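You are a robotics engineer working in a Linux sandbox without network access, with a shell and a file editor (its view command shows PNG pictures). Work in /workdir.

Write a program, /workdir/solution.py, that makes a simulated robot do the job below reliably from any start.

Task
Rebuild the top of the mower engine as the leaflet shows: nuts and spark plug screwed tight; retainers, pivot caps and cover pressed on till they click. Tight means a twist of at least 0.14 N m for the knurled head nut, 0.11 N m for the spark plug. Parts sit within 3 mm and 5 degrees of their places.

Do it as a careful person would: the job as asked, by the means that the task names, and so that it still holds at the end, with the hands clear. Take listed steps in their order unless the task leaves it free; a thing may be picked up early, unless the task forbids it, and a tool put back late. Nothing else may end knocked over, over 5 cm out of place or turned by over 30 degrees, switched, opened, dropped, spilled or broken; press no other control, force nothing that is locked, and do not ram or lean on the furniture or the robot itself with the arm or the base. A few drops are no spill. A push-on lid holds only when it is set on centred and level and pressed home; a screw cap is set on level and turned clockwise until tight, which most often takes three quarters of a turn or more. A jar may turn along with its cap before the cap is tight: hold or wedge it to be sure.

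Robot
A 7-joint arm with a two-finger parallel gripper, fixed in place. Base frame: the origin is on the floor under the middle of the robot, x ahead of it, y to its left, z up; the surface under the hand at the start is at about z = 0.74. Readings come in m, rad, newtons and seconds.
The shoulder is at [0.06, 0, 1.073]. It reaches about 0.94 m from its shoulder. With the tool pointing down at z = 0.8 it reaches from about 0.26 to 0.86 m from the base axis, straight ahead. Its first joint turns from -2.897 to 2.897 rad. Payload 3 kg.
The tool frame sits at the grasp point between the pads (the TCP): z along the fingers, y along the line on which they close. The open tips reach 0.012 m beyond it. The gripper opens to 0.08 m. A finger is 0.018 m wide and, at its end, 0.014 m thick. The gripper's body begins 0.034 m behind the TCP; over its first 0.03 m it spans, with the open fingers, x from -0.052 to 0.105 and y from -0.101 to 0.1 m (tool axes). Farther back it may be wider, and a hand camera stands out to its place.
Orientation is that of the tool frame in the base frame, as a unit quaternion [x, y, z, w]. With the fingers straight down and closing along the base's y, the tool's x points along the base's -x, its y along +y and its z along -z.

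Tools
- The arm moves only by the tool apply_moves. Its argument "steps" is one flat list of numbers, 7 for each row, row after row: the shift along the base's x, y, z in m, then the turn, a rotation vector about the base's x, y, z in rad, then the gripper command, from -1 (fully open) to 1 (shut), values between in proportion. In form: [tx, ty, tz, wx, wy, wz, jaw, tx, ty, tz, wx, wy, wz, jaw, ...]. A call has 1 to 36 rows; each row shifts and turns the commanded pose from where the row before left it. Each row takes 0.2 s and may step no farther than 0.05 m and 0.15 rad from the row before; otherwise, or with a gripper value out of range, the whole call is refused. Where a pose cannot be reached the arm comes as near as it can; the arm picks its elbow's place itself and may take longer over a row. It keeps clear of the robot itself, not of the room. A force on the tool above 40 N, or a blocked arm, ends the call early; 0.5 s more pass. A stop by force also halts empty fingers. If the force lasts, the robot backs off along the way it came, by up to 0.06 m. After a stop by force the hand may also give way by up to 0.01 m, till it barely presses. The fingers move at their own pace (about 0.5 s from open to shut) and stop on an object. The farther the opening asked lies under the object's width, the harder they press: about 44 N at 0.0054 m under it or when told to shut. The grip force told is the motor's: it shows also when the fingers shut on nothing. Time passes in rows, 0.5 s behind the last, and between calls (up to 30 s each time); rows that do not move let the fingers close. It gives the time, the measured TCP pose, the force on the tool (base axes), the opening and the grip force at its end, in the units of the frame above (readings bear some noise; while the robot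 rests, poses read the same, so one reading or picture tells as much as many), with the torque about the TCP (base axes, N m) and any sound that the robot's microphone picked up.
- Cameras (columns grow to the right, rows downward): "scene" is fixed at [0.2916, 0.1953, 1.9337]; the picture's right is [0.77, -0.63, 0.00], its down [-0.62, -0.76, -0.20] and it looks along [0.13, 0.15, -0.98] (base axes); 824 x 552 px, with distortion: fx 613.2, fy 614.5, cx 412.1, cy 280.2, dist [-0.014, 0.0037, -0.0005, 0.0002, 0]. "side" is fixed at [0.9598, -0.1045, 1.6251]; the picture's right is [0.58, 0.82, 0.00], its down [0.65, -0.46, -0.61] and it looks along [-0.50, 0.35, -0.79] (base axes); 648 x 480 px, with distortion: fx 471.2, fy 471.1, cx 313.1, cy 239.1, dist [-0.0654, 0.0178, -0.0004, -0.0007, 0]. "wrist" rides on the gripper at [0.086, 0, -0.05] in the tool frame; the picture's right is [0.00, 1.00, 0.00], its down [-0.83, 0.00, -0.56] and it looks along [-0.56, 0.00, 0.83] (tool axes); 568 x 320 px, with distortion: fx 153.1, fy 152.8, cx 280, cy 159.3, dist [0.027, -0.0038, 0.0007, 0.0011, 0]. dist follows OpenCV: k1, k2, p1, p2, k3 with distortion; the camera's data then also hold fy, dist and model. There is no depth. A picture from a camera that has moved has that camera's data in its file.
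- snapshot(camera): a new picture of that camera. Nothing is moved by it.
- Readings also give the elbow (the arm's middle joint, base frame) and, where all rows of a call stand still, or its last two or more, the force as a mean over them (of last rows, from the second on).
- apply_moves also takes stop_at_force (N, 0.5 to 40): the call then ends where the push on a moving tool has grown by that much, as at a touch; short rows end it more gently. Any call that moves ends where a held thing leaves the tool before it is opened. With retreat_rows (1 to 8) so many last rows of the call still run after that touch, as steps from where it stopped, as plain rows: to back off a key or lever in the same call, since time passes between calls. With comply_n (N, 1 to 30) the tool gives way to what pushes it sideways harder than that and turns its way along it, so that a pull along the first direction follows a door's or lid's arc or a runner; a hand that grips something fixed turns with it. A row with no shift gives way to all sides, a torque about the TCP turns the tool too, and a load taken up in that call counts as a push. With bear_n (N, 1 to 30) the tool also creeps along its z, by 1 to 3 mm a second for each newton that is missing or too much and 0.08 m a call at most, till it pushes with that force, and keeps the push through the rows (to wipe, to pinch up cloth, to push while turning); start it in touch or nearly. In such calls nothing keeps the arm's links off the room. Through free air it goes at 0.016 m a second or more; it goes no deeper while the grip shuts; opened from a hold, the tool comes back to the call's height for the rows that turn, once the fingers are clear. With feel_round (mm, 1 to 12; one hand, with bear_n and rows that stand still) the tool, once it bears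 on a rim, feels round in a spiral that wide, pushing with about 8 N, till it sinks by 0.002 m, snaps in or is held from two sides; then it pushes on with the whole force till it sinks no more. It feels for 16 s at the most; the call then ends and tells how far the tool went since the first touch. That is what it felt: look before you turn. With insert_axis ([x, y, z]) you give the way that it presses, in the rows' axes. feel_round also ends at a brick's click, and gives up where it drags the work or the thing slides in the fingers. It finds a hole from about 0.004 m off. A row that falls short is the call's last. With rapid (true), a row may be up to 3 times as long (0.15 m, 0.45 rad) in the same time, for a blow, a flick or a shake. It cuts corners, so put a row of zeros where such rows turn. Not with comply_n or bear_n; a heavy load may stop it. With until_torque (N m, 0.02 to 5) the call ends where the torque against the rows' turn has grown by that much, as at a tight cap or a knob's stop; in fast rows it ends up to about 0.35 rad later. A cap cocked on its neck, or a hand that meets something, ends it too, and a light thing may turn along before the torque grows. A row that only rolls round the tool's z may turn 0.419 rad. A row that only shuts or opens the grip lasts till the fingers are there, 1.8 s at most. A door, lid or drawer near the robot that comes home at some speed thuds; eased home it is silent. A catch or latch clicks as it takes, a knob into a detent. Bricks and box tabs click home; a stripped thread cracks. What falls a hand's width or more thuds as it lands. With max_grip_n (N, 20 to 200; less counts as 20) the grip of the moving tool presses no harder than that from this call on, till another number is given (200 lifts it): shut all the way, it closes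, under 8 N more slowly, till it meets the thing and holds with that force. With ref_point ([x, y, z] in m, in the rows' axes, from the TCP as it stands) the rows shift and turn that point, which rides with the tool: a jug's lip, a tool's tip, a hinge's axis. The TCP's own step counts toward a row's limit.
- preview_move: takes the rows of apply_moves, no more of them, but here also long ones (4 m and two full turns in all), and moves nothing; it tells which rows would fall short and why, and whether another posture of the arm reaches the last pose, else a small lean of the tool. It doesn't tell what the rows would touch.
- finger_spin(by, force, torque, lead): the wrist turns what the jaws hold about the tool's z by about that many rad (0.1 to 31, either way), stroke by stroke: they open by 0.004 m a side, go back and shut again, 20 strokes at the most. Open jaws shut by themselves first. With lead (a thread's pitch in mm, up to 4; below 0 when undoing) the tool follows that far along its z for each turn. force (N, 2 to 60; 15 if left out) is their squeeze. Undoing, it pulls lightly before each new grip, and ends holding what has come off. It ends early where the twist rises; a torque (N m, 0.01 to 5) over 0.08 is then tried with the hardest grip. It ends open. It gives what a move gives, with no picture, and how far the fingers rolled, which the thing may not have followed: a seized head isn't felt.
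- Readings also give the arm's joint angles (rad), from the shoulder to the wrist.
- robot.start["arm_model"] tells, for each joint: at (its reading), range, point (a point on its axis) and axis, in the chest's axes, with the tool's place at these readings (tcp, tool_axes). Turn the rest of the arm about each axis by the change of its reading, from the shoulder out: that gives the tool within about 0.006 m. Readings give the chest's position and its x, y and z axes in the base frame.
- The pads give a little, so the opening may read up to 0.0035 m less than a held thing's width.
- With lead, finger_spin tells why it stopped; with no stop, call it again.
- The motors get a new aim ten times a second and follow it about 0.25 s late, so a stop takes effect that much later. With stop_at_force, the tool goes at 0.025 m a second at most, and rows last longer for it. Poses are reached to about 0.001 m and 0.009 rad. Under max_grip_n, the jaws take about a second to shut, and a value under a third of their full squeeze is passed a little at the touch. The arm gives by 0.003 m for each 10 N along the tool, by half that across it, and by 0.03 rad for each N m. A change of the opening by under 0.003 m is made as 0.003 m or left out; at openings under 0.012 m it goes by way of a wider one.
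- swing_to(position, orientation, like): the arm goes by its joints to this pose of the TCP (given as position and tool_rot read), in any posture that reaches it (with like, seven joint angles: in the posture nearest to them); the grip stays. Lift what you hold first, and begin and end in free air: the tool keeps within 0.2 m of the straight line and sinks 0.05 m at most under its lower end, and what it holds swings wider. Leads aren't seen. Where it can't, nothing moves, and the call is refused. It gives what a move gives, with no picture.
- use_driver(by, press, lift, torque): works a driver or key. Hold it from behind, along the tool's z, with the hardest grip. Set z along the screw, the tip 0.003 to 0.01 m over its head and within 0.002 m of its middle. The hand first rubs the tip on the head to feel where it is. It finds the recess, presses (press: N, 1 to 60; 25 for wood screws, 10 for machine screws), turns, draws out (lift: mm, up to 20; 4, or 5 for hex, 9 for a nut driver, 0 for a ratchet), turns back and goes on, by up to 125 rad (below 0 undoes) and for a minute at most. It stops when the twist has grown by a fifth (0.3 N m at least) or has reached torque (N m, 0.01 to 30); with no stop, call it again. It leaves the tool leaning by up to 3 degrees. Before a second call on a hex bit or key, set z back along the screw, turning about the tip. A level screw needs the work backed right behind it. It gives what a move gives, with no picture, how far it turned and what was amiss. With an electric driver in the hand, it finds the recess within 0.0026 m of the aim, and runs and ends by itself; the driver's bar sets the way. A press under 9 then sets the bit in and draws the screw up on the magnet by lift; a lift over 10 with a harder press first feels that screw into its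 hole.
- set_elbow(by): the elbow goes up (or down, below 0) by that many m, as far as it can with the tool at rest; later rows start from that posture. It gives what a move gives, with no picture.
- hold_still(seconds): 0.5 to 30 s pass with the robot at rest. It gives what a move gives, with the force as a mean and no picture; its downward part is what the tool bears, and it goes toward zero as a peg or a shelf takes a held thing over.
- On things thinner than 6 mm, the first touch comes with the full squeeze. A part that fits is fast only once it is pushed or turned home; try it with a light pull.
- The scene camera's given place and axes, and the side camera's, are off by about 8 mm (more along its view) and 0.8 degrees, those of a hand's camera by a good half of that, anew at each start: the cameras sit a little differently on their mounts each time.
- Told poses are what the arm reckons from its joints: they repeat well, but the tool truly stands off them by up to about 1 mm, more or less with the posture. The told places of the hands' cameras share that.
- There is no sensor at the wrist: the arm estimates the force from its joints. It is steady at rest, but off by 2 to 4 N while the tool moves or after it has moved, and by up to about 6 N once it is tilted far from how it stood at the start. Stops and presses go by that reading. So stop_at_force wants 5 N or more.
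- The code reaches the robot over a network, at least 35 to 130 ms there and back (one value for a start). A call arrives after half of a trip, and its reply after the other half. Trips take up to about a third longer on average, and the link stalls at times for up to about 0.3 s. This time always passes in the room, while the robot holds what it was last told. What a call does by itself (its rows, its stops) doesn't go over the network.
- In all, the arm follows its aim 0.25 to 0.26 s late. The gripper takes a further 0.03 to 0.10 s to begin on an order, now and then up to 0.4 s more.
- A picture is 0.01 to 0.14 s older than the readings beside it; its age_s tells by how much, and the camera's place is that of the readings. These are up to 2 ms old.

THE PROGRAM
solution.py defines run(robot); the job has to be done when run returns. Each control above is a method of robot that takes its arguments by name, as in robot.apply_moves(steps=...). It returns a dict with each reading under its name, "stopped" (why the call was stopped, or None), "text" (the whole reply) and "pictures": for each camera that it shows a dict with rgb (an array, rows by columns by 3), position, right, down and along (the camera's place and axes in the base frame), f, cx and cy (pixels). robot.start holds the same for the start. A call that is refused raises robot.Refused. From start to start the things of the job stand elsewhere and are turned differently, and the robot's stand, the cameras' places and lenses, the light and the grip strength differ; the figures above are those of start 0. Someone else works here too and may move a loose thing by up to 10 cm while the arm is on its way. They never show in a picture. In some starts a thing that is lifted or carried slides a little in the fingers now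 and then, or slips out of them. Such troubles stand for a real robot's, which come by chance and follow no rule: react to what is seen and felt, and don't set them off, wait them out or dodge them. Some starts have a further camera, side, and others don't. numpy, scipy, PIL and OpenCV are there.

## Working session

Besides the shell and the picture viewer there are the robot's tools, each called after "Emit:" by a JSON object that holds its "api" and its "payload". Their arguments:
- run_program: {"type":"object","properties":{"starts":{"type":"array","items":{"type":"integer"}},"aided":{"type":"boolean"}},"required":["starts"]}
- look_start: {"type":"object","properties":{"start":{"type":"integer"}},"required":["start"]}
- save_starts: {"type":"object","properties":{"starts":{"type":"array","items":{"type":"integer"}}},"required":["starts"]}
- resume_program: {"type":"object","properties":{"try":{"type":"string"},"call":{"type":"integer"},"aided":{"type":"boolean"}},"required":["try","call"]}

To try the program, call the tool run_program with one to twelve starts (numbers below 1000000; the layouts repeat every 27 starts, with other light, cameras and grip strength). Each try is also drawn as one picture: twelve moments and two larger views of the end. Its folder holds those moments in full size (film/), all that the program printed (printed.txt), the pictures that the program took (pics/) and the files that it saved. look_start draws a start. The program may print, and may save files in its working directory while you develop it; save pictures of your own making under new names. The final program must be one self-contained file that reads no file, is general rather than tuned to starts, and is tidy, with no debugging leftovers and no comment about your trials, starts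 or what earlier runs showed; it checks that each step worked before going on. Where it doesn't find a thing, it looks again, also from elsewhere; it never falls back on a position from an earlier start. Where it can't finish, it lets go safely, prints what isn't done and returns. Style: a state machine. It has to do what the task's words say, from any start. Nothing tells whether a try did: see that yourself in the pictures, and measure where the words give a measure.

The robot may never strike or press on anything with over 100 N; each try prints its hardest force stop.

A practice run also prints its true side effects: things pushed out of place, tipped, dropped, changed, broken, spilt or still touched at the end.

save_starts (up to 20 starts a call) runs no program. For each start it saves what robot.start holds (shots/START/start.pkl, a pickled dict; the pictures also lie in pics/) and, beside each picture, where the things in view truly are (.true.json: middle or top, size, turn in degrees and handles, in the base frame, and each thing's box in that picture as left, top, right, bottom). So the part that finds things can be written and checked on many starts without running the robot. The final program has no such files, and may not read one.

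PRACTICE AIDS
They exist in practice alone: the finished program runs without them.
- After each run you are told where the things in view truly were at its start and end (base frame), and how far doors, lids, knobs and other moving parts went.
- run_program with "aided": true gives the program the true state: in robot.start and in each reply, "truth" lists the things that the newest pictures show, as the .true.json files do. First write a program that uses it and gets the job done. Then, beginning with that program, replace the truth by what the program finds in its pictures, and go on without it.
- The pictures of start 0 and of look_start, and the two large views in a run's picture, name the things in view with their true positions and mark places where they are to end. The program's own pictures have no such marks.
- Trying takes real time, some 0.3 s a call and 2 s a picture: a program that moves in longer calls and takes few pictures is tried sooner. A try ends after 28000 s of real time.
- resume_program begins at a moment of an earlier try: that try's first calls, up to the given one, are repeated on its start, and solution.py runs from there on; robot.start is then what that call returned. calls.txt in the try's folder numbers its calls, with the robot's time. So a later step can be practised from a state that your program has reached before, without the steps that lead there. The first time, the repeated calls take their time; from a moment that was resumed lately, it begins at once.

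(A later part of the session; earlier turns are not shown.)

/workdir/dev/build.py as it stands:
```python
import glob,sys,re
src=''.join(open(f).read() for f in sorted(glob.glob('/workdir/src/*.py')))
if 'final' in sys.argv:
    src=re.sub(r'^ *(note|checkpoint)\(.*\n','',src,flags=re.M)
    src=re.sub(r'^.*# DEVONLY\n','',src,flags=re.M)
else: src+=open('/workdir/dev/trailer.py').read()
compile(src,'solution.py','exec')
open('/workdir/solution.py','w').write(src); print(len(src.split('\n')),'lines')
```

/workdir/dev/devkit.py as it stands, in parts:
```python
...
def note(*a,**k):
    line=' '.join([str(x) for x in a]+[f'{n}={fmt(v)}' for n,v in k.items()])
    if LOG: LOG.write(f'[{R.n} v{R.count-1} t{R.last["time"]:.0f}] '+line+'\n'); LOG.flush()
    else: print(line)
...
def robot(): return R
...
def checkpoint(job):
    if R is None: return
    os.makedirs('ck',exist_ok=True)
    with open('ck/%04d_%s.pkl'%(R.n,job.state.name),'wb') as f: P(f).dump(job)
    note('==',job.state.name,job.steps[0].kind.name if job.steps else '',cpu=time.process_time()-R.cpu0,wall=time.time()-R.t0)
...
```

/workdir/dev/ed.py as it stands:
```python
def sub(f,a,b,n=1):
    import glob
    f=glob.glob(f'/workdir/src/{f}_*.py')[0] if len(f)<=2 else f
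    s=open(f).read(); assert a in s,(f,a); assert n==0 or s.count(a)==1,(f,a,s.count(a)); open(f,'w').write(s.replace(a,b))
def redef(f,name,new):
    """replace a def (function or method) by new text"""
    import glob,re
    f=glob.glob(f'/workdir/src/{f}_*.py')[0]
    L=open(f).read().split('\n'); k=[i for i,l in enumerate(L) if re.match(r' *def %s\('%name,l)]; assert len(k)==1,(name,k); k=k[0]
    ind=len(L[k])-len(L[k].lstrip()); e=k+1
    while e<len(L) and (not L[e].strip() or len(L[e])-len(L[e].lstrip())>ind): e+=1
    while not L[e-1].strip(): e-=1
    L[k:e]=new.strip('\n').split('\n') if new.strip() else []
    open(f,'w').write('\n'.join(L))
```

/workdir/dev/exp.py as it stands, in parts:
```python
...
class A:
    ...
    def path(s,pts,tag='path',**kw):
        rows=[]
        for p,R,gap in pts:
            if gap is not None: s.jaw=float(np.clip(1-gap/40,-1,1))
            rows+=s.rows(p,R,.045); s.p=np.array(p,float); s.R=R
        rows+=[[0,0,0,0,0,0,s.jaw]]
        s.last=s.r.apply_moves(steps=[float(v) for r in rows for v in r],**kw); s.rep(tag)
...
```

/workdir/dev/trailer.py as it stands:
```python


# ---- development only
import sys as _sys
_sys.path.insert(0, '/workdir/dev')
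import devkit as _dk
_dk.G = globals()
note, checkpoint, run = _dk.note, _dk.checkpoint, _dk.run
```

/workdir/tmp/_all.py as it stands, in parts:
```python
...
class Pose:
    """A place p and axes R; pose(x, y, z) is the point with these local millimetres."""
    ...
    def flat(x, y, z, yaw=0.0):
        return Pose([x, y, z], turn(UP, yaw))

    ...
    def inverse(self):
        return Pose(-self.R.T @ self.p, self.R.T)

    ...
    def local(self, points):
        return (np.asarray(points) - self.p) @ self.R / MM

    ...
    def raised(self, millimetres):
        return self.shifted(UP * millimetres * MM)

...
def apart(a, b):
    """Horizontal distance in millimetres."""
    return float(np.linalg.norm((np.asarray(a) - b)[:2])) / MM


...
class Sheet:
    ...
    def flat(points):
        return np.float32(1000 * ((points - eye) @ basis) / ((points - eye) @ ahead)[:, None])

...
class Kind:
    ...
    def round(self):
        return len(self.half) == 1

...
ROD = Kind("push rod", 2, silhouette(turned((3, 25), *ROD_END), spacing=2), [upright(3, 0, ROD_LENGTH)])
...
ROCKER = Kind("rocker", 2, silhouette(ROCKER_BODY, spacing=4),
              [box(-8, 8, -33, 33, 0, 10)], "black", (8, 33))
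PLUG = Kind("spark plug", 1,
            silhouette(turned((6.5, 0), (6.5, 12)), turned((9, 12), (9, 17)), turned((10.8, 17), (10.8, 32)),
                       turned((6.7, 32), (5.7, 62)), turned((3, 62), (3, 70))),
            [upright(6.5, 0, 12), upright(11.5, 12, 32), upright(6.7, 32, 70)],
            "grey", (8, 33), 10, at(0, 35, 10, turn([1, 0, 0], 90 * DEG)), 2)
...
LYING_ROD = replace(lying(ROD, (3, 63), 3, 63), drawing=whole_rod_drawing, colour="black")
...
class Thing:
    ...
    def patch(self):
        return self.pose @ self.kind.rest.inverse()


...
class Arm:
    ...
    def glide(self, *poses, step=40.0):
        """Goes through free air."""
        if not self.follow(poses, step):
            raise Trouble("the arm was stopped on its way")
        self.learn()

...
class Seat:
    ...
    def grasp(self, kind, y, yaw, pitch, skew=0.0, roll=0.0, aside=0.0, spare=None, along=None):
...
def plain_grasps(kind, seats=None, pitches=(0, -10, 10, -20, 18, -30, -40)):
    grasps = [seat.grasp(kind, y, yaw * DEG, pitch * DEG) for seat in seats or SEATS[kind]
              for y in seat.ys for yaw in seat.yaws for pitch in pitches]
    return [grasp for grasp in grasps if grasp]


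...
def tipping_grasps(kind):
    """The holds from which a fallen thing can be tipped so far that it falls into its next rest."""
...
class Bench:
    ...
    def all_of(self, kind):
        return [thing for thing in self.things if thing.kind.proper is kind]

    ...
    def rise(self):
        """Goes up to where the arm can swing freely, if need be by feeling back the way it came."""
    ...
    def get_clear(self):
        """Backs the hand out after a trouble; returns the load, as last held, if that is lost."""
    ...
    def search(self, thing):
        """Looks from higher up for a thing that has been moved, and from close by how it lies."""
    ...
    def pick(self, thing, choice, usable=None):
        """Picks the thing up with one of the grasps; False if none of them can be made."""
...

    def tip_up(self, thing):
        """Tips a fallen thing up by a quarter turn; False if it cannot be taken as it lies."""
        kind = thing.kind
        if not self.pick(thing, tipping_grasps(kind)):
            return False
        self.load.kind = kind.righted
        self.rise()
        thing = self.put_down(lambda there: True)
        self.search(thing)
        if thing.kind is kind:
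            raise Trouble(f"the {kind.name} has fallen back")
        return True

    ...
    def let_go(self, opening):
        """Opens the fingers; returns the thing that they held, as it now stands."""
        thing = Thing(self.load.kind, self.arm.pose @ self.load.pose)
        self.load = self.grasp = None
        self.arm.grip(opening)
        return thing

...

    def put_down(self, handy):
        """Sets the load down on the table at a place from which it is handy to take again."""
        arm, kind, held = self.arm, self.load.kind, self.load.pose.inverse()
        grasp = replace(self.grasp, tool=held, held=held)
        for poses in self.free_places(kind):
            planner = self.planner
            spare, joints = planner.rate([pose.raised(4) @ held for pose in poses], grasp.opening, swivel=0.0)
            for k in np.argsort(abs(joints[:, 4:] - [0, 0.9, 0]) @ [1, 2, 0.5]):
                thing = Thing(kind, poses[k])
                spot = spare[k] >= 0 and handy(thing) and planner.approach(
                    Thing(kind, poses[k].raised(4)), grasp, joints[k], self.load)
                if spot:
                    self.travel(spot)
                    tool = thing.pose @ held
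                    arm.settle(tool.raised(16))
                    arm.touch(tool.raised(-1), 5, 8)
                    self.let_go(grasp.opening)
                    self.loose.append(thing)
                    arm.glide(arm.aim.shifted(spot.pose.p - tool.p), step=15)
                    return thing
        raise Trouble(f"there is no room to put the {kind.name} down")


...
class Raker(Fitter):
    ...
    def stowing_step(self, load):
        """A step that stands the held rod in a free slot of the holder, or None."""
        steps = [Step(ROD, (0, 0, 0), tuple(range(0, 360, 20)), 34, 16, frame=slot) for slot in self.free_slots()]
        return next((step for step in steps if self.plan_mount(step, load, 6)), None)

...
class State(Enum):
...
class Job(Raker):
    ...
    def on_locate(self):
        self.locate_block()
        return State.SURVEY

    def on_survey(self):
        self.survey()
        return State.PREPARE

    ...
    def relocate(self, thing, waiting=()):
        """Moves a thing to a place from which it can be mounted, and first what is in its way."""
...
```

View /workdir/tmp/a.png

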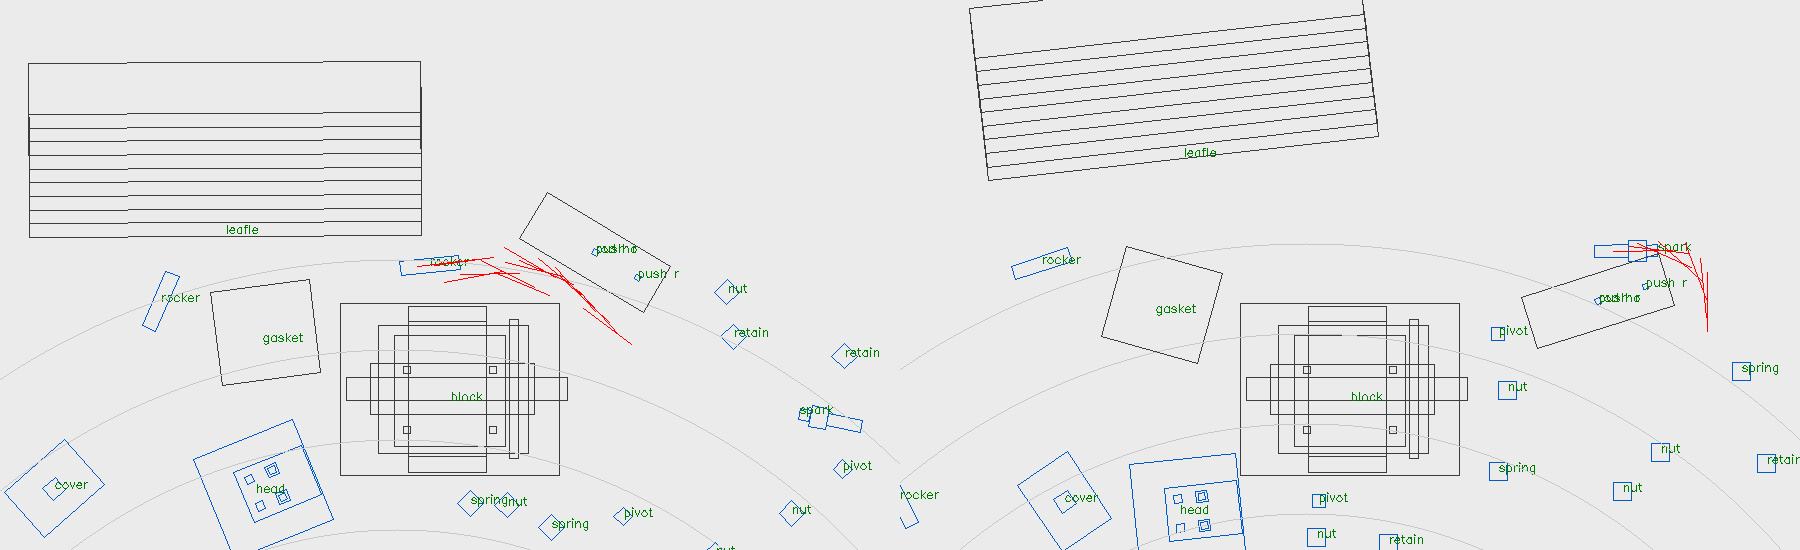

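```bash
cd /workdir && cat > tmp/e4.py <<'E'
import sys; sys.path.insert(0,'/workdir/dev')
from ed import *
sub('i','''    def tip_up(self, thing):''','''    def tip_up(self, thing, usable=None):''')
sub('i','''tipping_grasps(kind)):
            return False''','''tipping_grasps(kind), usable):
            return False''')
sub('jr','''    def put_down(self, handy):''','''    def tip_up(self, thing, usable=None):
        if thing.kind is not LYING_ROD:
            return super().tip_up(thing, usable)
        return super().tip_up(thing, lambda grasp: self.stowing_step(Thing(ROD, grasp.held.inverse())))

    def put_down(self, handy):''')
E
python tmp/e4.py; cat > tmp/hook_rods.py <<'E'
job.on_locate(); job.on_survey()
checkpoint(job)
dice=np.random.default_rng(int(abs(job.deck.p[0])*1e5))
def TRUTH(name):
    for x in job.arm.robot.r.snapshot(camera='scene').get('truth') or []:
        if x['name']==name: note('TRUTH',name,job.deck.local(np.array(x['centre'])).round())
hard=[t for t in job.loose if t.kind in (ROCKER,PLUG) and apart(t.patch.p,job.deck(*((-22,149) if t.kind is ROCKER else (307,165))))<25]
try:
  for t in hard: job.relocate(t)
except Trouble as e:
  note('TROUBLE',e); job.get_clear()
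for k,rod in enumerate([] if hard else job.all_of(ROD)):
  try:
    checkpoint(job)
    if not job.pick(rod,plain_grasps(ROD)): note('NOPICK'); continue
    if k==0: job.arm.glide(job.arm.aim.raised(-dice.choice([15,0])))
    else: job.rise()
    lost=job.let_go(16)
    job.arm.robot.hold_still(seconds=2.0)
    job.get_clear(); TRUTH('push rod')
    lost.pose = Pose.flat(*lost.patch.p[:2], job.level, lost.patch.yaw) @ lost.kind.rest
    job.loose.append(lost); checkpoint(job)
    job.search(lost); note('FOUND',lost.kind is LYING_ROD)
    if lost.kind is LYING_ROD:
        checkpoint(job); note('TIPUP',job.tip_up(lost))
  except Trouble as e:
    note('TROUBLE',e); job.get_clear()
    if job.load: break
checkpoint(job)
job.rise()
job.state=State.DONE
E
cp tmp/hook_rods.py tmp/hook.py; python dev/build.py
```

```text
2813 lines
```

Emit:
{"api": "run_program", "payload": {"starts": [11,12,0,3,9,10,14,19], "aided": true}}

```text
start 11: the program ran to its end; ended at 435 s after 242 calls; force stops 0; side effects: eng rod0 is still touched; picture: runs/058_start11/film.png
truly, at the start (base frame, m): copper head gasket middle [0.46, 0.616, 0.755], turned -38.0 degrees; cylinder head middle [0.339, 0.491, 0.78], turned -113.0 degrees; push rod middle [0.786, 0.415, 0.808], turned -76.0 degrees; valve spring middle [0.491, 0.318, 0.75], turned -65.0 degrees; rocker arm middle [0.404, 0.718, 0.745], turned 111.0 degrees; push rod middle [0.798, 0.364, 0.808], turned -76.0 degrees; valve spring middle [0.536, 0.237, 0.75], turned 125.0 degrees; rocker arm middle [0.646, 0.537, 0.745], turned 51.0 degrees; knurled head nut middle [0.519, 0.287, 0.749], turned -55.0 degrees; knurled head nut middle [0.644, 0.085, 0.749], turned 49.0 degrees; knurled head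 nut middle [0.859, 0.284, 0.749], turned 60.0 degrees; knurled head nut middle [0.736, 0.055, 0.749], turned -155.0 degrees; spark plug middle [0.84, 0.102, 0.75], turned 36.0 degrees; spring retainer middle [0.83, 0.243, 0.744], turned 78.0 degrees; spring retainer middle [0.902, 0.141, 0.744], turned 120.0 degrees; red pivot cap middle [0.603, 0.189, 0.748], turned 175.0 degrees
truly, at the end (base frame, m): copper head gasket middle [0.46, 0.616, 0.755], turned -38.0 degrees; cylinder head middle [0.339, 0.491, 0.78], turned -113.0 degrees; push rod middle [0.672, 0.334, 1.129], turned 119.0 degrees; valve spring middle [0.491, 0.318, 0.75], turned -65.0 degrees; rocker arm middle [0.404, 0.718, 0.745], turned 111.0 degrees; push rod middle [0.796, 0.364, 0.808], turned -75.0 degrees; valve spring middle [0.536, 0.237, 0.75], turned 125.0 degrees; rocker arm middle [0.728, 0.35, 0.745], turned 12.0 degrees; knurled head nut middle [0.519, 0.287, 0.749], turned -55.0 degrees; knurled head nut middle [0.644, 0.085, 0.749], turned 49.0 degrees; knurled head nut middle [0.859, 0.284, 0.749], turned 60.0 degrees; knurled head nut middle [0.736, 0.055, 0.749], turned -155.0 degrees; spark plug middle [0.84, 0.102, 0.75], turned 36.0 degrees; spring retainer middle [0.83, 0.243, 0.744], turned 78.0 degrees; spring retainer middle [0.902, 0.141, 0.744], turned 120.0 degrees; red pivot cap middle [0.603, 0.189, 0.748], turned 175.0 degrees

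start 12: the program ran to its end; ended at 331 s after 177 calls; force stops 0; side effects: eng rod0 is still touched; picture: runs/058_start12/film.png
truly, at the start (base frame, m): copper head gasket middle [0.795, 0.164, 0.755], turned -106.0 degrees; cylinder head middle [0.563, 0.13, 0.78], turned -174.0 degrees; push rod middle [0.796, -0.328, 0.808], turned -72.0 degrees; valve spring middle [0.717, -0.484, 0.75], turned -2.0 degrees; rocker arm middle [0.577, 0.451, 0.745], turned -63.0 degrees; push rod middle [0.81, -0.379, 0.808], turned -72.0 degrees; valve spring middle [0.609, -0.214, 0.75], turned -101.0 degrees; rocker arm middle [0.839, 0.291, 0.745], turned 18.0 degrees; knurled head nut middle [0.535, -0.015, 0.749], turned 24.0 degrees; knurled head nut middle [0.697, -0.225, 0.749], turned 153.0 degrees; knurled head nut middle [0.583, -0.354, 0.749], turned -89.0 degrees; knurled head nut middle [0.626, -0.395, 0.749], turned -29.0 degrees; spark plug middle [0.855, -0.354, 0.75], turned -171.0 degrees; spring retainer middle [0.528, -0.092, 0.744], turned -74.0 degrees; spring retainer middle [0.616, -0.512, 0.744], turned -23.0 degrees; red pivot cap middle [0.76, -0.214, 0.748], turned -126.0 degrees
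truly, at the end (base frame, m): copper head gasket middle [0.795, 0.164, 0.755], turned -106.0 degrees; cylinder head middle [0.563, 0.13, 0.78], turned -174.0 degrees; push rod middle [0.713, -0.256, 1.125], turned -18.0 degrees; valve spring middle [0.717, -0.484, 0.75], turned -2.0 degrees; rocker arm middle [0.577, 0.451, 0.745], turned -63.0 degrees; push rod middle [0.81, -0.378, 0.808], turned -72.0 degrees; valve spring middle [0.609, -0.214, 0.75], turned -101.0 degrees; rocker arm middle [0.839, 0.291, 0.745], turned 18.0 degrees; knurled head nut middle [0.535, -0.015, 0.749], turned 24.0 degrees; knurled head nut middle [0.697, -0.225, 0.749], turned 153.0 degrees; knurled head nut middle [0.583, -0.354, 0.749], turned -89.0 degrees; knurled head nut middle [0.626, -0.395, 0.749], turned -29.0 degrees; spark plug middle [0.835, -0.26, 0.75], turned -162.0 degrees; spring retainer middle [0.528, -0.092, 0.744], turned -74.0 degrees; spring retainer middle [0.616, -0.512, 0.744], turned -23.0 degrees; red pivot cap middle [0.76, -0.214, 0.748], turned -126.0 degrees

start 0: the program ran to its end; ended at 238 s after 123 calls; force stops 0; side effects: none; picture: runs/058_start0/film.png
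truly, at the start (base frame, m): copper head gasket middle [0.352, 0.639, 0.755], turned -45.0 degrees; cylinder head middle [0.282, 0.479, 0.78], turned 61.0 degrees; push rod middle [0.792, 0.309, 0.808], turned -55.0 degrees; valve spring middle [0.792, 0.112, 0.75], turned -63.0 degrees; rocker arm middle [0.493, 0.662, 0.745], turned -95.0 degrees; push rod middle [0.821, 0.265, 0.808], turned -55.0 degrees; valve spring middle [0.622, 0.263, 0.75], turned -72.0 degrees; rocker arm middle [0.112, 0.561, 0.745], turned -97.0 degrees; knurled head nut middle [0.645, 0.06, 0.749], turned 83.0 degrees; knurled head nut middle [0.571, 0.204, 0.749], turned 74.0 degrees; knurled head nut middle [0.703, 0.12, 0.749], turned -41.0 degrees; knurled head nut middle [0.389, 0.279, 0.749], turned 146.0 degrees; spark plug middle [0.472, 0.281, 0.75], turned -160.0 degrees; spring retainer middle [0.594, 0.497, 0.744], turned -80.0 degrees; spring retainer middle [0.773, 0.195, 0.744], turned 91.0 degrees; red pivot cap middle [0.69, 0.368, 0.748], turned 101.0 degrees
truly, at the end (base frame, m): copper head gasket middle [0.352, 0.639, 0.755], turned -45.0 degrees; cylinder head middle [0.282, 0.479, 0.78], turned 61.0 degrees; push rod middle [0.782, 0.317, 0.767], turned -138.0 degrees; valve spring middle [0.792, 0.112, 0.75], turned -63.0 degrees; rocker arm middle [0.493, 0.662, 0.745], turned -95.0 degrees; push rod middle [0.666, 0.167, 0.743], turned -47.0 degrees; valve spring middle [0.622, 0.263, 0.75], turned -72.0 degrees; rocker arm middle [0.112, 0.561, 0.745], turned -97.0 degrees; knurled head nut middle [0.645, 0.06, 0.749], turned 83.0 degrees; knurled head nut middle [0.571, 0.204, 0.749], turned 74.0 degrees; knurled head nut middle [0.703, 0.12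, 0.749], turned -41.0 degrees; knurled head nut middle [0.389, 0.279, 0.749], turned 146.0 degrees; spark plug middle [0.472, 0.281, 0.75], turned -160.0 degrees; spring retainer middle [0.594, 0.497, 0.744], turned -80.0 degrees; spring retainer middle [0.773, 0.195, 0.744], turned 91.0 degrees; red pivot cap middle [0.69, 0.368, 0.748], turned 101.0 degrees

start 3: the program ran to its end; ended at 287 s after 144 calls; force stops 0; side effects: none; picture: runs/058_start3/film.png
truly, at the start (base frame, m): copper head gasket middle [0.325, 0.631, 0.755], turned -38.0 degrees; cylinder head middle [0.169, 0.53, 0.78], turned 110.0 degrees; push rod middle [0.677, 0.316, 0.808], turned -46.0 degrees; valve spring middle [0.6, 0.103, 0.75], turned 57.0 degrees; rocker arm middle [0.244, 0.834, 0.745], turned 172.0 degrees; push rod middle [0.712, 0.277, 0.808], turned -46.0 degrees; valve spring middle [0.673, 0.481, 0.75], turned -108.0 degrees; rocker arm middle [0.407, 0.706, 0.745], turned 1.0 degrees; knurled head nut middle [0.539, 0.266, 0.749], turned -26.0 degrees; knurled head nut middle [0.514, 0.223, 0.749], turned 132.0 degrees; knurled head nut middle [0.703, -0.018, 0.749], turned 86.0 degrees; knurled head nut middle [0.553, 0.21, 0.749], turned 41.0 degrees; spark plug middle [0.45, 0.205, 0.75], turned -124.0 degrees; spring retainer middle [0.557, 0.576, 0.744], turned 118.0 degrees; spring retainer middle [0.755, 0.442, 0.744], turned 97.0 degrees; red pivot cap middle [0.589, 0.148, 0.748], turned 51.0 degrees
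truly, at the end (base frame, m): copper head gasket middle [0.325, 0.631, 0.755], turned -38.0 degrees; cylinder head middle [0.169, 0.53, 0.78], turned 110.0 degrees; push rod middle [0.67, 0.318, 0.808], turned -31.0 degrees; valve spring middle [0.6, 0.103, 0.75], turned 57.0 degrees; rocker arm middle [0.244, 0.834, 0.745], turned 172.0 degrees; push rod middle [0.639, 0.24, 0.756], turned -53.0 degrees; valve spring middle [0.673, 0.481, 0.75], turned -108.0 degrees; rocker arm middle [0.407, 0.706, 0.745], turned 1.0 degrees; knurled head nut middle [0.539, 0.266, 0.749], turned -26.0 degrees; knurled head nut middle [0.514, 0.223, 0.749], turned 132.0 degrees; knurled head nut middle [0.703, -0.018, 0.749], turned 86.0 degrees; knurled head nut middle [0.553, 0.21, 0.749], turned 41.0 degrees; spark plug middle [0.45, 0.205, 0.75], turned -124.0 degrees; spring retainer middle [0.557, 0.576, 0.744], turned 118.0 degrees; spring retainer middle [0.755, 0.442, 0.744], turned 97.0 degrees; red pivot cap middle [0.589, 0.148, 0.748], turned 51.0 degrees

start 9: the program ran to its end; ended at 196 s after 107 calls; force stops 0; side effects: none; picture: runs/058_start9/film.png
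truly, at the start (base frame, m): copper head gasket middle [0.533, 0.176, 0.755], turned -79.0 degrees; cylinder head middle [0.364, 0.159, 0.78], turned -87.0 degrees; push rod middle [0.546, -0.356, 0.808], turned -89.0 degrees; valve spring middle [0.485, -0.241, 0.75], turned -3.0 degrees; rocker arm middle [0.649, 0.096, 0.745], turned -96.0 degrees; push rod middle [0.546, -0.409, 0.808], turned -89.0 degrees; valve spring middle [0.389, -0.338, 0.75], turned 164.0 degrees; rocker arm middle [0.583, 0.465, 0.745], turned 134.0 degrees; knurled head nut middle [0.339, -0.302, 0.749], turned -1.0 degrees; knurled head nut middle [0.36, -0.153, 0.749], turned -87.0 degrees; knurled head nut middle [0.4, -0.421, 0.749], turned 173.0 degrees; knurled head nut middle [0.361, -0.473, 0.749], turned -94.0 degrees; spark plug middle [0.426, -0.294, 0.75], turned 140.0 degrees; spring retainer middle [0.645, -0.373, 0.744], turned 100.0 degrees; spring retainer middle [0.463, -0.428, 0.744], turned -1.0 degrees; red pivot cap middle [0.343, -0.072, 0.748], turned -42.0 degrees
truly, at the end (base frame, m): copper head gasket middle [0.533, 0.176, 0.755], turned -79.0 degrees; cylinder head middle [0.364, 0.159, 0.78], turned -87.0 degrees; push rod middle [0.544, -0.359, 0.808], turned -88.0 degrees; valve spring middle [0.485, -0.241, 0.75], turned -3.0 degrees; rocker arm middle [0.649, 0.096, 0.745], turned -96.0 degrees; push rod middle [0.55, -0.413, 0.808], turned -104.0 degrees; valve spring middle [0.389, -0.338, 0.75], turned 164.0 degrees; rocker arm middle [0.583, 0.465, 0.745], turned 134.0 degrees; knurled head nut middle [0.339, -0.302, 0.749], turned -1.0 degrees; knurled head nut middle [0.36, -0.153, 0.749], turned -87.0 degrees; knurled head nut middle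 [0.4, -0.421, 0.749], turned 173.0 degrees; knurled head nut middle [0.361, -0.473, 0.749], turned -94.0 degrees; spark plug middle [0.426, -0.294, 0.75], turned 140.0 degrees; spring retainer middle [0.645, -0.373, 0.744], turned 100.0 degrees; spring retainer middle [0.463, -0.428, 0.744], turned -1.0 degrees; red pivot cap middle [0.343, -0.072, 0.748], turned -42.0 degrees

start 10: the program ran to its end; ended at 325 s after 179 calls; force stops 0; side effects: none; picture: runs/058_start10/film.png
truly, at the start (base frame, m): copper head gasket middle [0.556, -0.05, 0.755], turned -103.0 degrees; cylinder head middle [0.307, -0.076, 0.78], turned 99.0 degrees; push rod middle [0.5, -0.568, 0.808], turned -87.0 degrees; valve spring middle [0.314, -0.55, 0.75], turned 172.0 degrees; rocker arm middle [0.512, 0.128, 0.745], turned -49.0 degrees; push rod middle [0.502, -0.62, 0.808], turned -87.0 degrees; valve spring middle [0.436, -0.504, 0.75], turned 170.0 degrees; rocker arm middle [0.286, 0.123, 0.745], turned 109.0 degrees; knurled head nut middle [0.29, -0.431, 0.749], turned -64.0 degrees; knurled head nut middle [0.339, -0.607, 0.749], turned -117.0 degrees; knurled head nut middle [0.598, -0.304, 0.749], turned -92.0 degrees; knurled head nut middle [0.428, -0.649, 0.749], turned 131.0 degrees; spark plug middle [0.585, -0.248, 0.75], turned -81.0 degrees; spring retainer middle [0.337, -0.708, 0.744], turned 5.0 degrees; spring retainer middle [0.265, -0.639, 0.744], turned 127.0 degrees; red pivot cap middle [0.264, -0.278, 0.748], turned -62.0 degrees
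truly, at the end (base frame, m): copper head gasket middle [0.556, -0.05, 0.755], turned -103.0 degrees; cylinder head middle [0.307, -0.076, 0.78], turned 99.0 degrees; push rod middle [0.496, -0.562, 0.808], turned -95.0 degrees; valve spring middle [0.314, -0.55, 0.75], turned 172.0 degrees; rocker arm middle [0.512, 0.128, 0.745], turned -49.0 degrees; push rod middle [0.506, -0.624, 0.808], turned 48.0 degrees; valve spring middle [0.436, -0.504, 0.75], turned 170.0 degrees; rocker arm middle [0.286, 0.123, 0.745], turned 109.0 degrees; knurled head nut middle [0.29, -0.431, 0.749], turned -64.0 degrees; knurled head nut middle [0.339, -0.607, 0.749], turned -117.0 degrees; knurled head nut middle [0.598, -0.304, 0.749], turned -92.0 degrees; knurled head nut middle [0.428, -0.649, 0.749], turned 131.0 degrees; spark plug middle [0.585, -0.248, 0.75], turned -81.0 degrees; spring retainer middle [0.337, -0.708, 0.744], turned 5.0 degrees; spring retainer middle [0.265, -0.639, 0.744], turned 127.0 degrees; red pivot cap middle [0.264, -0.278, 0.748], turned -62.0 degrees

start 14: the program ran to its end; ended at 531 s after 280 calls; force stops 1, the hardest at 40 N; side effects: none; picture: runs/058_start14/film.png
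truly, at the start (base frame, m): copper head gasket middle [0.362, 0.642, 0.755], turned -51.0 degrees; cylinder head middle [0.196, 0.55, 0.78], turned -101.0 degrees; push rod middle [0.698, 0.239, 0.808], turned -52.0 degrees; valve spring middle [0.582, 0.303, 0.75], turned 174.0 degrees; rocker arm middle [0.147, 0.755, 0.745], turned -154.0 degrees; push rod middle [0.729, 0.197, 0.808], turned -52.0 degrees; valve spring middle [0.829, 0.155, 0.75], turned -177.0 degrees; rocker arm middle [0.237, 0.753, 0.745], turned -96.0 degrees; knurled head nut middle [0.547, 0.199, 0.749], turned 156.0 degrees; knurled head nut middle [0.586, 0.093, 0.749], turned 91.0 degrees; knurled head nut middle [0.577, 0.154, 0.749], turned -144.0 degrees; knurled head nut middle [0.591, 0.232, 0.749], turned -25.0 degrees; spark plug middle [0.511, 0.127, 0.75], turned -65.0 degrees; spring retainer middle [0.838, 0.257, 0.744], turned 70.0 degrees; spring retainer middle [0.829, 0.343, 0.744], turned 171.0 degrees; red pivot cap middle [0.361, 0.365, 0.748], turned -65.0 degrees
truly, at the end (base frame, m): copper head gasket middle [0.362, 0.642, 0.755], turned -51.0 degrees; cylinder head middle [0.196, 0.55, 0.78], turned -101.0 degrees; push rod middle [0.642, 0.204, 0.743], turned 37.0 degrees; valve spring middle [0.582, 0.303, 0.75], turned 174.0 degrees; rocker arm middle [0.147, 0.755, 0.745], turned -154.0 degrees; push rod middle [0.692, 0.244, 0.767], turned -41.0 degrees; valve spring middle [0.829, 0.155, 0.75], turned -177.0 degrees; rocker arm middle [0.237, 0.753, 0.745], turned -96.0 degrees; knurled head nut middle [0.547, 0.199, 0.749], turned 156.0 degrees; knurled head nut middle [0.586, 0.093, 0.749], turned 91.0 degrees; knurled head nut middle [0.577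, 0.154, 0.749], turned -144.0 degrees; knurled head nut middle [0.591, 0.232, 0.749], turned -25.0 degrees; spark plug middle [0.511, 0.127, 0.75], turned -65.0 degrees; spring retainer middle [0.838, 0.257, 0.744], turned 70.0 degrees; spring retainer middle [0.829, 0.343, 0.744], turned 171.0 degrees; red pivot cap middle [0.361, 0.365, 0.748], turned -65.0 degrees

start 19: the program ran to its end; ended at 216 s after 113 calls; force stops 0; side effects: none; picture: runs/058_start19/film.png
truly, at the start (base frame, m): copper head gasket middle [0.595, -0.213, 0.755], turned -147.0 degrees; cylinder head middle [0.474, -0.12, 0.78], turned -131.0 degrees; push rod middle [0.309, -0.704, 0.808], turned -136.0 degrees; valve spring middle [0.191, -0.418, 0.75], turned 165.0 degrees; rocker arm middle [0.537, -0.296, 0.745], turned -126.0 degrees; push rod middle [0.27, -0.74, 0.808], turned -136.0 degrees; valve spring middle [0.195, -0.344, 0.75], turned -168.0 degrees; rocker arm middle [0.492, -0.56, 0.745], turned -178.0 degrees; knurled head nut middle [0.276, -0.24, 0.749], turned -124.0 degrees; knurled head nut middle [0.524, -0.472, 0.749], turned -41.0 degrees; knurled head nut middle [0.119, -0.564, 0.749], turned 39.0 degrees; knurled head nut middle [0.137, -0.431, 0.749], turned 41.0 degrees; spark plug middle [0.1, -0.408, 0.75], turned 135.0 degrees; spring retainer middle [0.059, -0.481, 0.744], turned 36.0 degrees; spring retainer middle [0.031, -0.529, 0.744], turned -33.0 degrees; red pivot cap middle [0.156, -0.575, 0.748], turned 135.0 degrees
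truly, at the end (base frame, m): copper head gasket middle [0.595, -0.213, 0.755], turned -147.0 degrees; cylinder head middle [0.474, -0.12, 0.78], turned -131.0 degrees; push rod middle [0.307, -0.705, 0.808], turned -121.0 degrees; valve spring middle [0.191, -0.418, 0.75], turned 165.0 degrees; rocker arm middle [0.537, -0.296, 0.745], turned -126.0 degrees; push rod middle [0.208, -0.612, 0.743], turned -144.0 degrees; valve spring middle [0.195, -0.344, 0.75], turned -168.0 degrees; rocker arm middle [0.492, -0.56, 0.745], turned -178.0 degrees; knurled head nut middle [0.276, -0.24, 0.749], turned -124.0 degrees; knurled head nut middle [0.524, -0.472, 0.749], turned -41.0 degrees; knurled head nut middle [0.119, -0.564, 0.749], turned 39.0 degrees; knurled head nut middle [0.137, -0.431, 0.749], turned 41.0 degrees; spark plug middle [0.1, -0.408, 0.75], turned 135.0 degrees; spring retainer middle [0.059, -0.481, 0.744], turned 36.0 degrees; spring retainer middle [0.031, -0.529, 0.744], turned -33.0 degrees; red pivot cap middle [0.156, -0.575, 0.748], turned 135.0 degrees
```

```bash
cd /workdir; for s in 11 12; do echo == $s; grep -vE "calibrate|deck touch|STATE" runs/058_start$s/notes.txt | cut -c1-230 | tail -42; done
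```

```text
== 11
[68 v16 t131] course goal=(252.7,60.0,-160.0) effort=75.7
[68 v16 t131] slow cpu=7.5 effort=72
[72 v17 t145] sight push rod match=1.00 seen=1.00 share=1.00 moved=0.18
[79 v17 t155] grip push rod gap=4.8 force=33.0 miss=(-0.14,0.00,-0.01) cost=5.0
[85 v18 t166] rod tip match=0.95 shift=(2.3,-1.61,0.41)
[92 v19 t178] pushed stopped=0 lean=0.78 way=(0.99,0.11,0.00) match=0.87 seen=1.00 at=(-1.96,152.3) moved=(21.1,3.3,0.00) turned=-0.95 want=0.00
[94 v20 t180] rod tip match=0.96 shift=(-0.42,0.43,-0.07)
[102 v21 t193] pushed stopped=0 lean=0.50 way=(1.00,0.09,0.00) match=0.87 seen=1.00 at=(20.9,153.7) moved=(22.8,1.40,0.00) turned=-1.01 want=0.00
[104 v22 t196] rod tip match=1.00 shift=(0.29,0.19,0.05)
[113 v23 t210] pushed stopped=0 lean=0.41 way=(0.91,0.41,0.00) match=0.92 seen=1.00 at=(38.7,155.5) moved=(17.8,1.84,0.00) turned=-4.0 want=-8.7
[115 v24 t213] rod tip match=0.96 shift=(-0.07,-0.00,-0.01)
[121 v25 t224] pushed stopped=0 lean=0.11 way=(0.94,0.35,0.00) match=0.95 seen=1.00 at=(57.1,155.6) moved=(18.4,0.13,0.00) turned=-4.7 want=-8.7
[123 v26 t227] rod tip match=0.68 shift=(3.2,0.01,0.52)
[131 v27 t240] pushed stopped=0 lean=0.62 way=(0.27,-0.96,0.00) match=1.00 seen=0.82 at=(57.1,133.8) moved=(0.05,-21.9,0.00) turned=-2.7 want=-6.8
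[133 v28 t243] rod tip match=0.86 shift=(-3.0,0.04,-0.20)
[139 v29 t254] pushed stopped=0 lean=5.6 way=(0.99,-0.12,0.00) match=0.97 seen=1.00 at=(77.2,131.6) moved=(20.1,-2.1,0.00) turned=0.69 want=0.00
[141 v30 t256] rod tip match=0.96 shift=(-0.40,-0.13,-0.03)
[150 v31 t271] pushed stopped=0 lean=4.9 way=(0.99,-0.11,0.00) match=0.97 seen=1.00 at=(96.5,129.5) moved=(19.2,-2.2,0.00) turned=-0.51 want=0.00
[152 v32 t273] rod tip match=0.83 shift=(0.18,0.21,0.02)
[159 v33 t285] pushed stopped=0 lean=5.0 way=(0.97,0.23,0.00) match=0.87 seen=1.00 at=(114.8,127.5) moved=(18.4,-1.93,0.00) turned=-4.0 want=-8.7
[161 v34 t288] rod tip match=0.82 shift=(2.2,-0.18,0.38)
[167 v35 t299] pushed stopped=0 lean=0.41 way=(0.16,-0.99,0.00) match=0.83 seen=0.90 at=(113.3,117.1) moved=(-1.50,-10.4,0.00) turned=2.6 want=-6.8
[168 v35 t304] swing refused a=(0.49,0.36,0.09,1.31,-0.04,1.30,-3.2) b=(0.57,0.64,0.00,0.82,0.14,1.76,1.04)
[172 v36 t314] rod tip match=0.64 shift=(4.7,-5.6,0.71)
[176 v36 t322] !! {'out of reach, approached as far as the arm can': 'row 12 (row 12: the arm is stretched; short by 0.004 m and 0.0 rad)'}
[178 v37 t324] pushed stopped=1 lean=1.60 way=(0.98,0.20,0.00) match=0.82 seen=0.78 at=(121.6,115.3) moved=(8.2,-1.76,0.00) turned=-1.80 want=-8.7
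[180 v38 t327] rod tip match=0.91 shift=(4.4,6.0,0.80)
[186 v39 t338] pushed stopped=0 lean=1.90 way=(0.99,0.17,0.00) match=0.87 seen=0.81 at=(137.5,113.0) moved=(15.9,-2.4,0.00) turned=-4.0 want=-8.7
[188 v40 t342] rod tip match=0.70 shift=(0.31,-1.83,0.03)
[196 v41 t355] pushed stopped=0 lean=0.67 way=(0.10,-0.99,0.00) match=0.76 seen=1.00 at=(131.9,99.4) moved=(-5.5,-13.6,0.00) turned=-52.5 want=-6.8
[198 v42 t358] rod tip match=0.48 shift=(-4.6,8.0,-0.48)
[206 v43 t371] pushed stopped=0 lean=0.08 way=(0.73,0.69,0.00) match=0.97 seen=0.89 at=(142.3,107.2) moved=(10.3,7.8,0.00) turned=22.9 want=21.8
[208 v44 t374] rod tip match=0.35 shift=(11.5,-3.5,1.35)
[216 v45 t388] pushed stopped=0 lean=0.12 way=(0.72,-0.69,0.00) match=1.00 seen=0.81 at=(155.2,94.6) moved=(12.9,-12.6,0.00) turned=-0.41 want=0.00
[218 v46 t391] rod tip match=0.48 shift=(7.7,-6.4,0.85)
[226 v47 t404] pushed stopped=0 lean=0.32 way=(0.72,-0.70,0.00) match=1.00 seen=0.84 at=(168.8,81.4) moved=(13.6,-13.2,0.00) turned=-0.22 want=0.00
[228 v48 t407] rod tip match=0.57 shift=(8.5,-2.5,1.03)
[234 v49 t418] pushed stopped=0 lean=2.0 way=(0.43,-0.90,0.00) match=1.00 seen=0.86 at=(167.8,74.8) moved=(-1.02,-6.6,0.00) turned=10.8 want=8.7
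[238 v50 t427] holder match=0.98 seen=1.00 moved=(1.60,-1.79,0.00)
[238 v50 t427] TROUBLE the push rod cannot be brought to its holder
[239 v50 t429] !! {'out of reach, approached as far as the arm can': 'row 9 (row 9: the arm is stretched; short by 0.006 m and 0.0 rad)'}
[239 v50 t429] == LOCATE gasket cpu=53.3 wall=268.4
== 12
[60 v14 t100] slow cpu=13.7 effort=7
[64 v15 t122] holder match=0.90 seen=1.00 moved=(1.86,-0.70,0.00)
[64 v15 t122] slot match=0.84 seen=1.00 lean=(4.2,-1.11,-0.17)
[64 v15 t122] slot match=0.96 seen=0.92 lean=(-7.5,-8.9,-0.47)
[64 v15 t122] == LOCATE gasket cpu=16.3 wall=89.3
[64 v15 t122] relocate spark plug at=(336.0,175.0,-150.0)
[68 v16 t132] search spark plug moved=1.31 at=(301.2,170.1,-160.0) tilt=0.00
[68 v16 t132] bred spark plug spare=-10.0 q4=0.00 swivel=0.80 n=0
[68 v16 t132] bred spark plug spare=-10.0 q4=0.00 swivel=0.80 n=0
[68 v16 t132] bred spark plug spare=-10.0 q4=0.00 swivel=0.45 n=0
[68 v16 t132] bred spark plug spare=-10.0 q4=0.00 swivel=0.45 n=0
[68 v16 t132] course goal=(230.8,1.42,-160.0) effort=95.2
[68 v16 t132] slow cpu=8.3 effort=91
[69 v16 t143] drift planned=(-0.39,0.95,-0.00,1.03,-0.16,1.06,-2.2) got=(-0.24,0.96,-0.26,1.04,0.08,1.05,-2.3)
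[70 v17 t143] sight push rod match=0.98 seen=1.00 share=1.00 moved=1.68
[78 v17 t154] grip push rod gap=4.8 force=30.9 miss=(0.26,0.00,-0.13) cost=20.0
[84 v18 t166] rod tip match=0.48 shift=(-3.6,-10.4,-2.3)
[94 v19 t182] pushed stopped=0 lean=15.1 way=(-0.98,-0.17,0.00) match=0.74 seen=0.98 at=(279.8,169.4) moved=(-21.3,-0.70,0.00) turned=-5.1 want=0.00
[96 v20 t185] rod tip match=0.64 shift=(-1.52,-4.3,-0.70)
[104 v21 t198] pushed stopped=0 lean=9.4 way=(-1.00,-0.09,0.00) match=0.69 seen=0.91 at=(263.1,169.6) moved=(-16.8,0.18,0.00) turned=-3.6 want=0.00
[106 v22 t201] rod tip match=0.36 shift=(-1.48,-1.64,-0.65)
[114 v23 t215] pushed stopped=0 lean=9.7 way=(-1.00,-0.02,0.00) match=0.63 seen=0.92 at=(245.8,171.5) moved=(-17.3,1.91,0.00) turned=-4.9 want=0.00
[116 v24 t218] rod tip match=0.36 shift=(-1.13,0.63,-0.29)
[122 v25 t229] pushed stopped=0 lean=5.0 way=(-0.92,0.40,0.00) match=0.54 seen=0.95 at=(229.9,173.0) moved=(-15.9,1.48,0.00) turned=8.6 want=8.7
[124 v26 t232] search spark plug moved=3.2 at=(228.7,173.3,-160.0) tilt=0.00
[126 v27 t235] rod tip match=0.68 shift=(-1.11,-1.53,-0.33)
[132 v28 t246] pushed stopped=0 lean=4.7 way=(-0.30,-0.95,0.00) match=0.82 seen=0.63 at=(230.2,148.7) moved=(1.49,-24.6,0.00) turned=24.6 want=6.8
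[134 v29 t250] rod tip match=0.64 shift=(2.2,6.0,0.55)
[140 v30 t261] pushed stopped=0 lean=1.46 way=(0.68,0.73,0.00) match=0.64 seen=1.00 at=(238.0,156.6) moved=(7.8,8.0,0.00) turned=-13.3 want=-8.7
[144 v31 t270] rod tip match=0.65 shift=(-2.5,-7.6,-0.71)
[152 v32 t283] pushed stopped=0 lean=4.9 way=(-0.97,-0.24,0.00) match=0.74 seen=0.82 at=(225.8,154.7) moved=(-12.2,-1.95,0.00) turned=-5.4 want=0.00
[154 v33 t287] rod tip match=0.73 shift=(-5.5,1.63,-1.48)
[161 v34 t299] pushed stopped=0 lean=3.7 way=(-0.99,-0.14,0.00) match=0.66 seen=0.84 at=(214.9,152.3) moved=(-10.9,-2.4,0.00) turned=2.2 want=0.00
[163 v35 t303] rod tip match=0.76 shift=(-2.7,-0.72,-0.59)
[171 v36 t316] pushed stopped=0 lean=0.52 way=(-0.99,0.17,0.00) match=0.55 seen=0.86 at=(210.1,149.4) moved=(-4.8,-2.9,0.00) turned=4.6 want=8.7
[173 v37 t320] rod tip match=0.59 shift=(-6.9,-0.05,-1.53)
[174 v37 t321] !! {'out of reach, approached as far as the arm can': 'row 1 (row 1: the arm is stretched; short by 0.004 m and 0.0 rad)'}
[174 v37 t321] TROUBLE the arm was stopped on its way
[175 v37 t324] == LOCATE gasket cpu=48.1 wall=216.9
```

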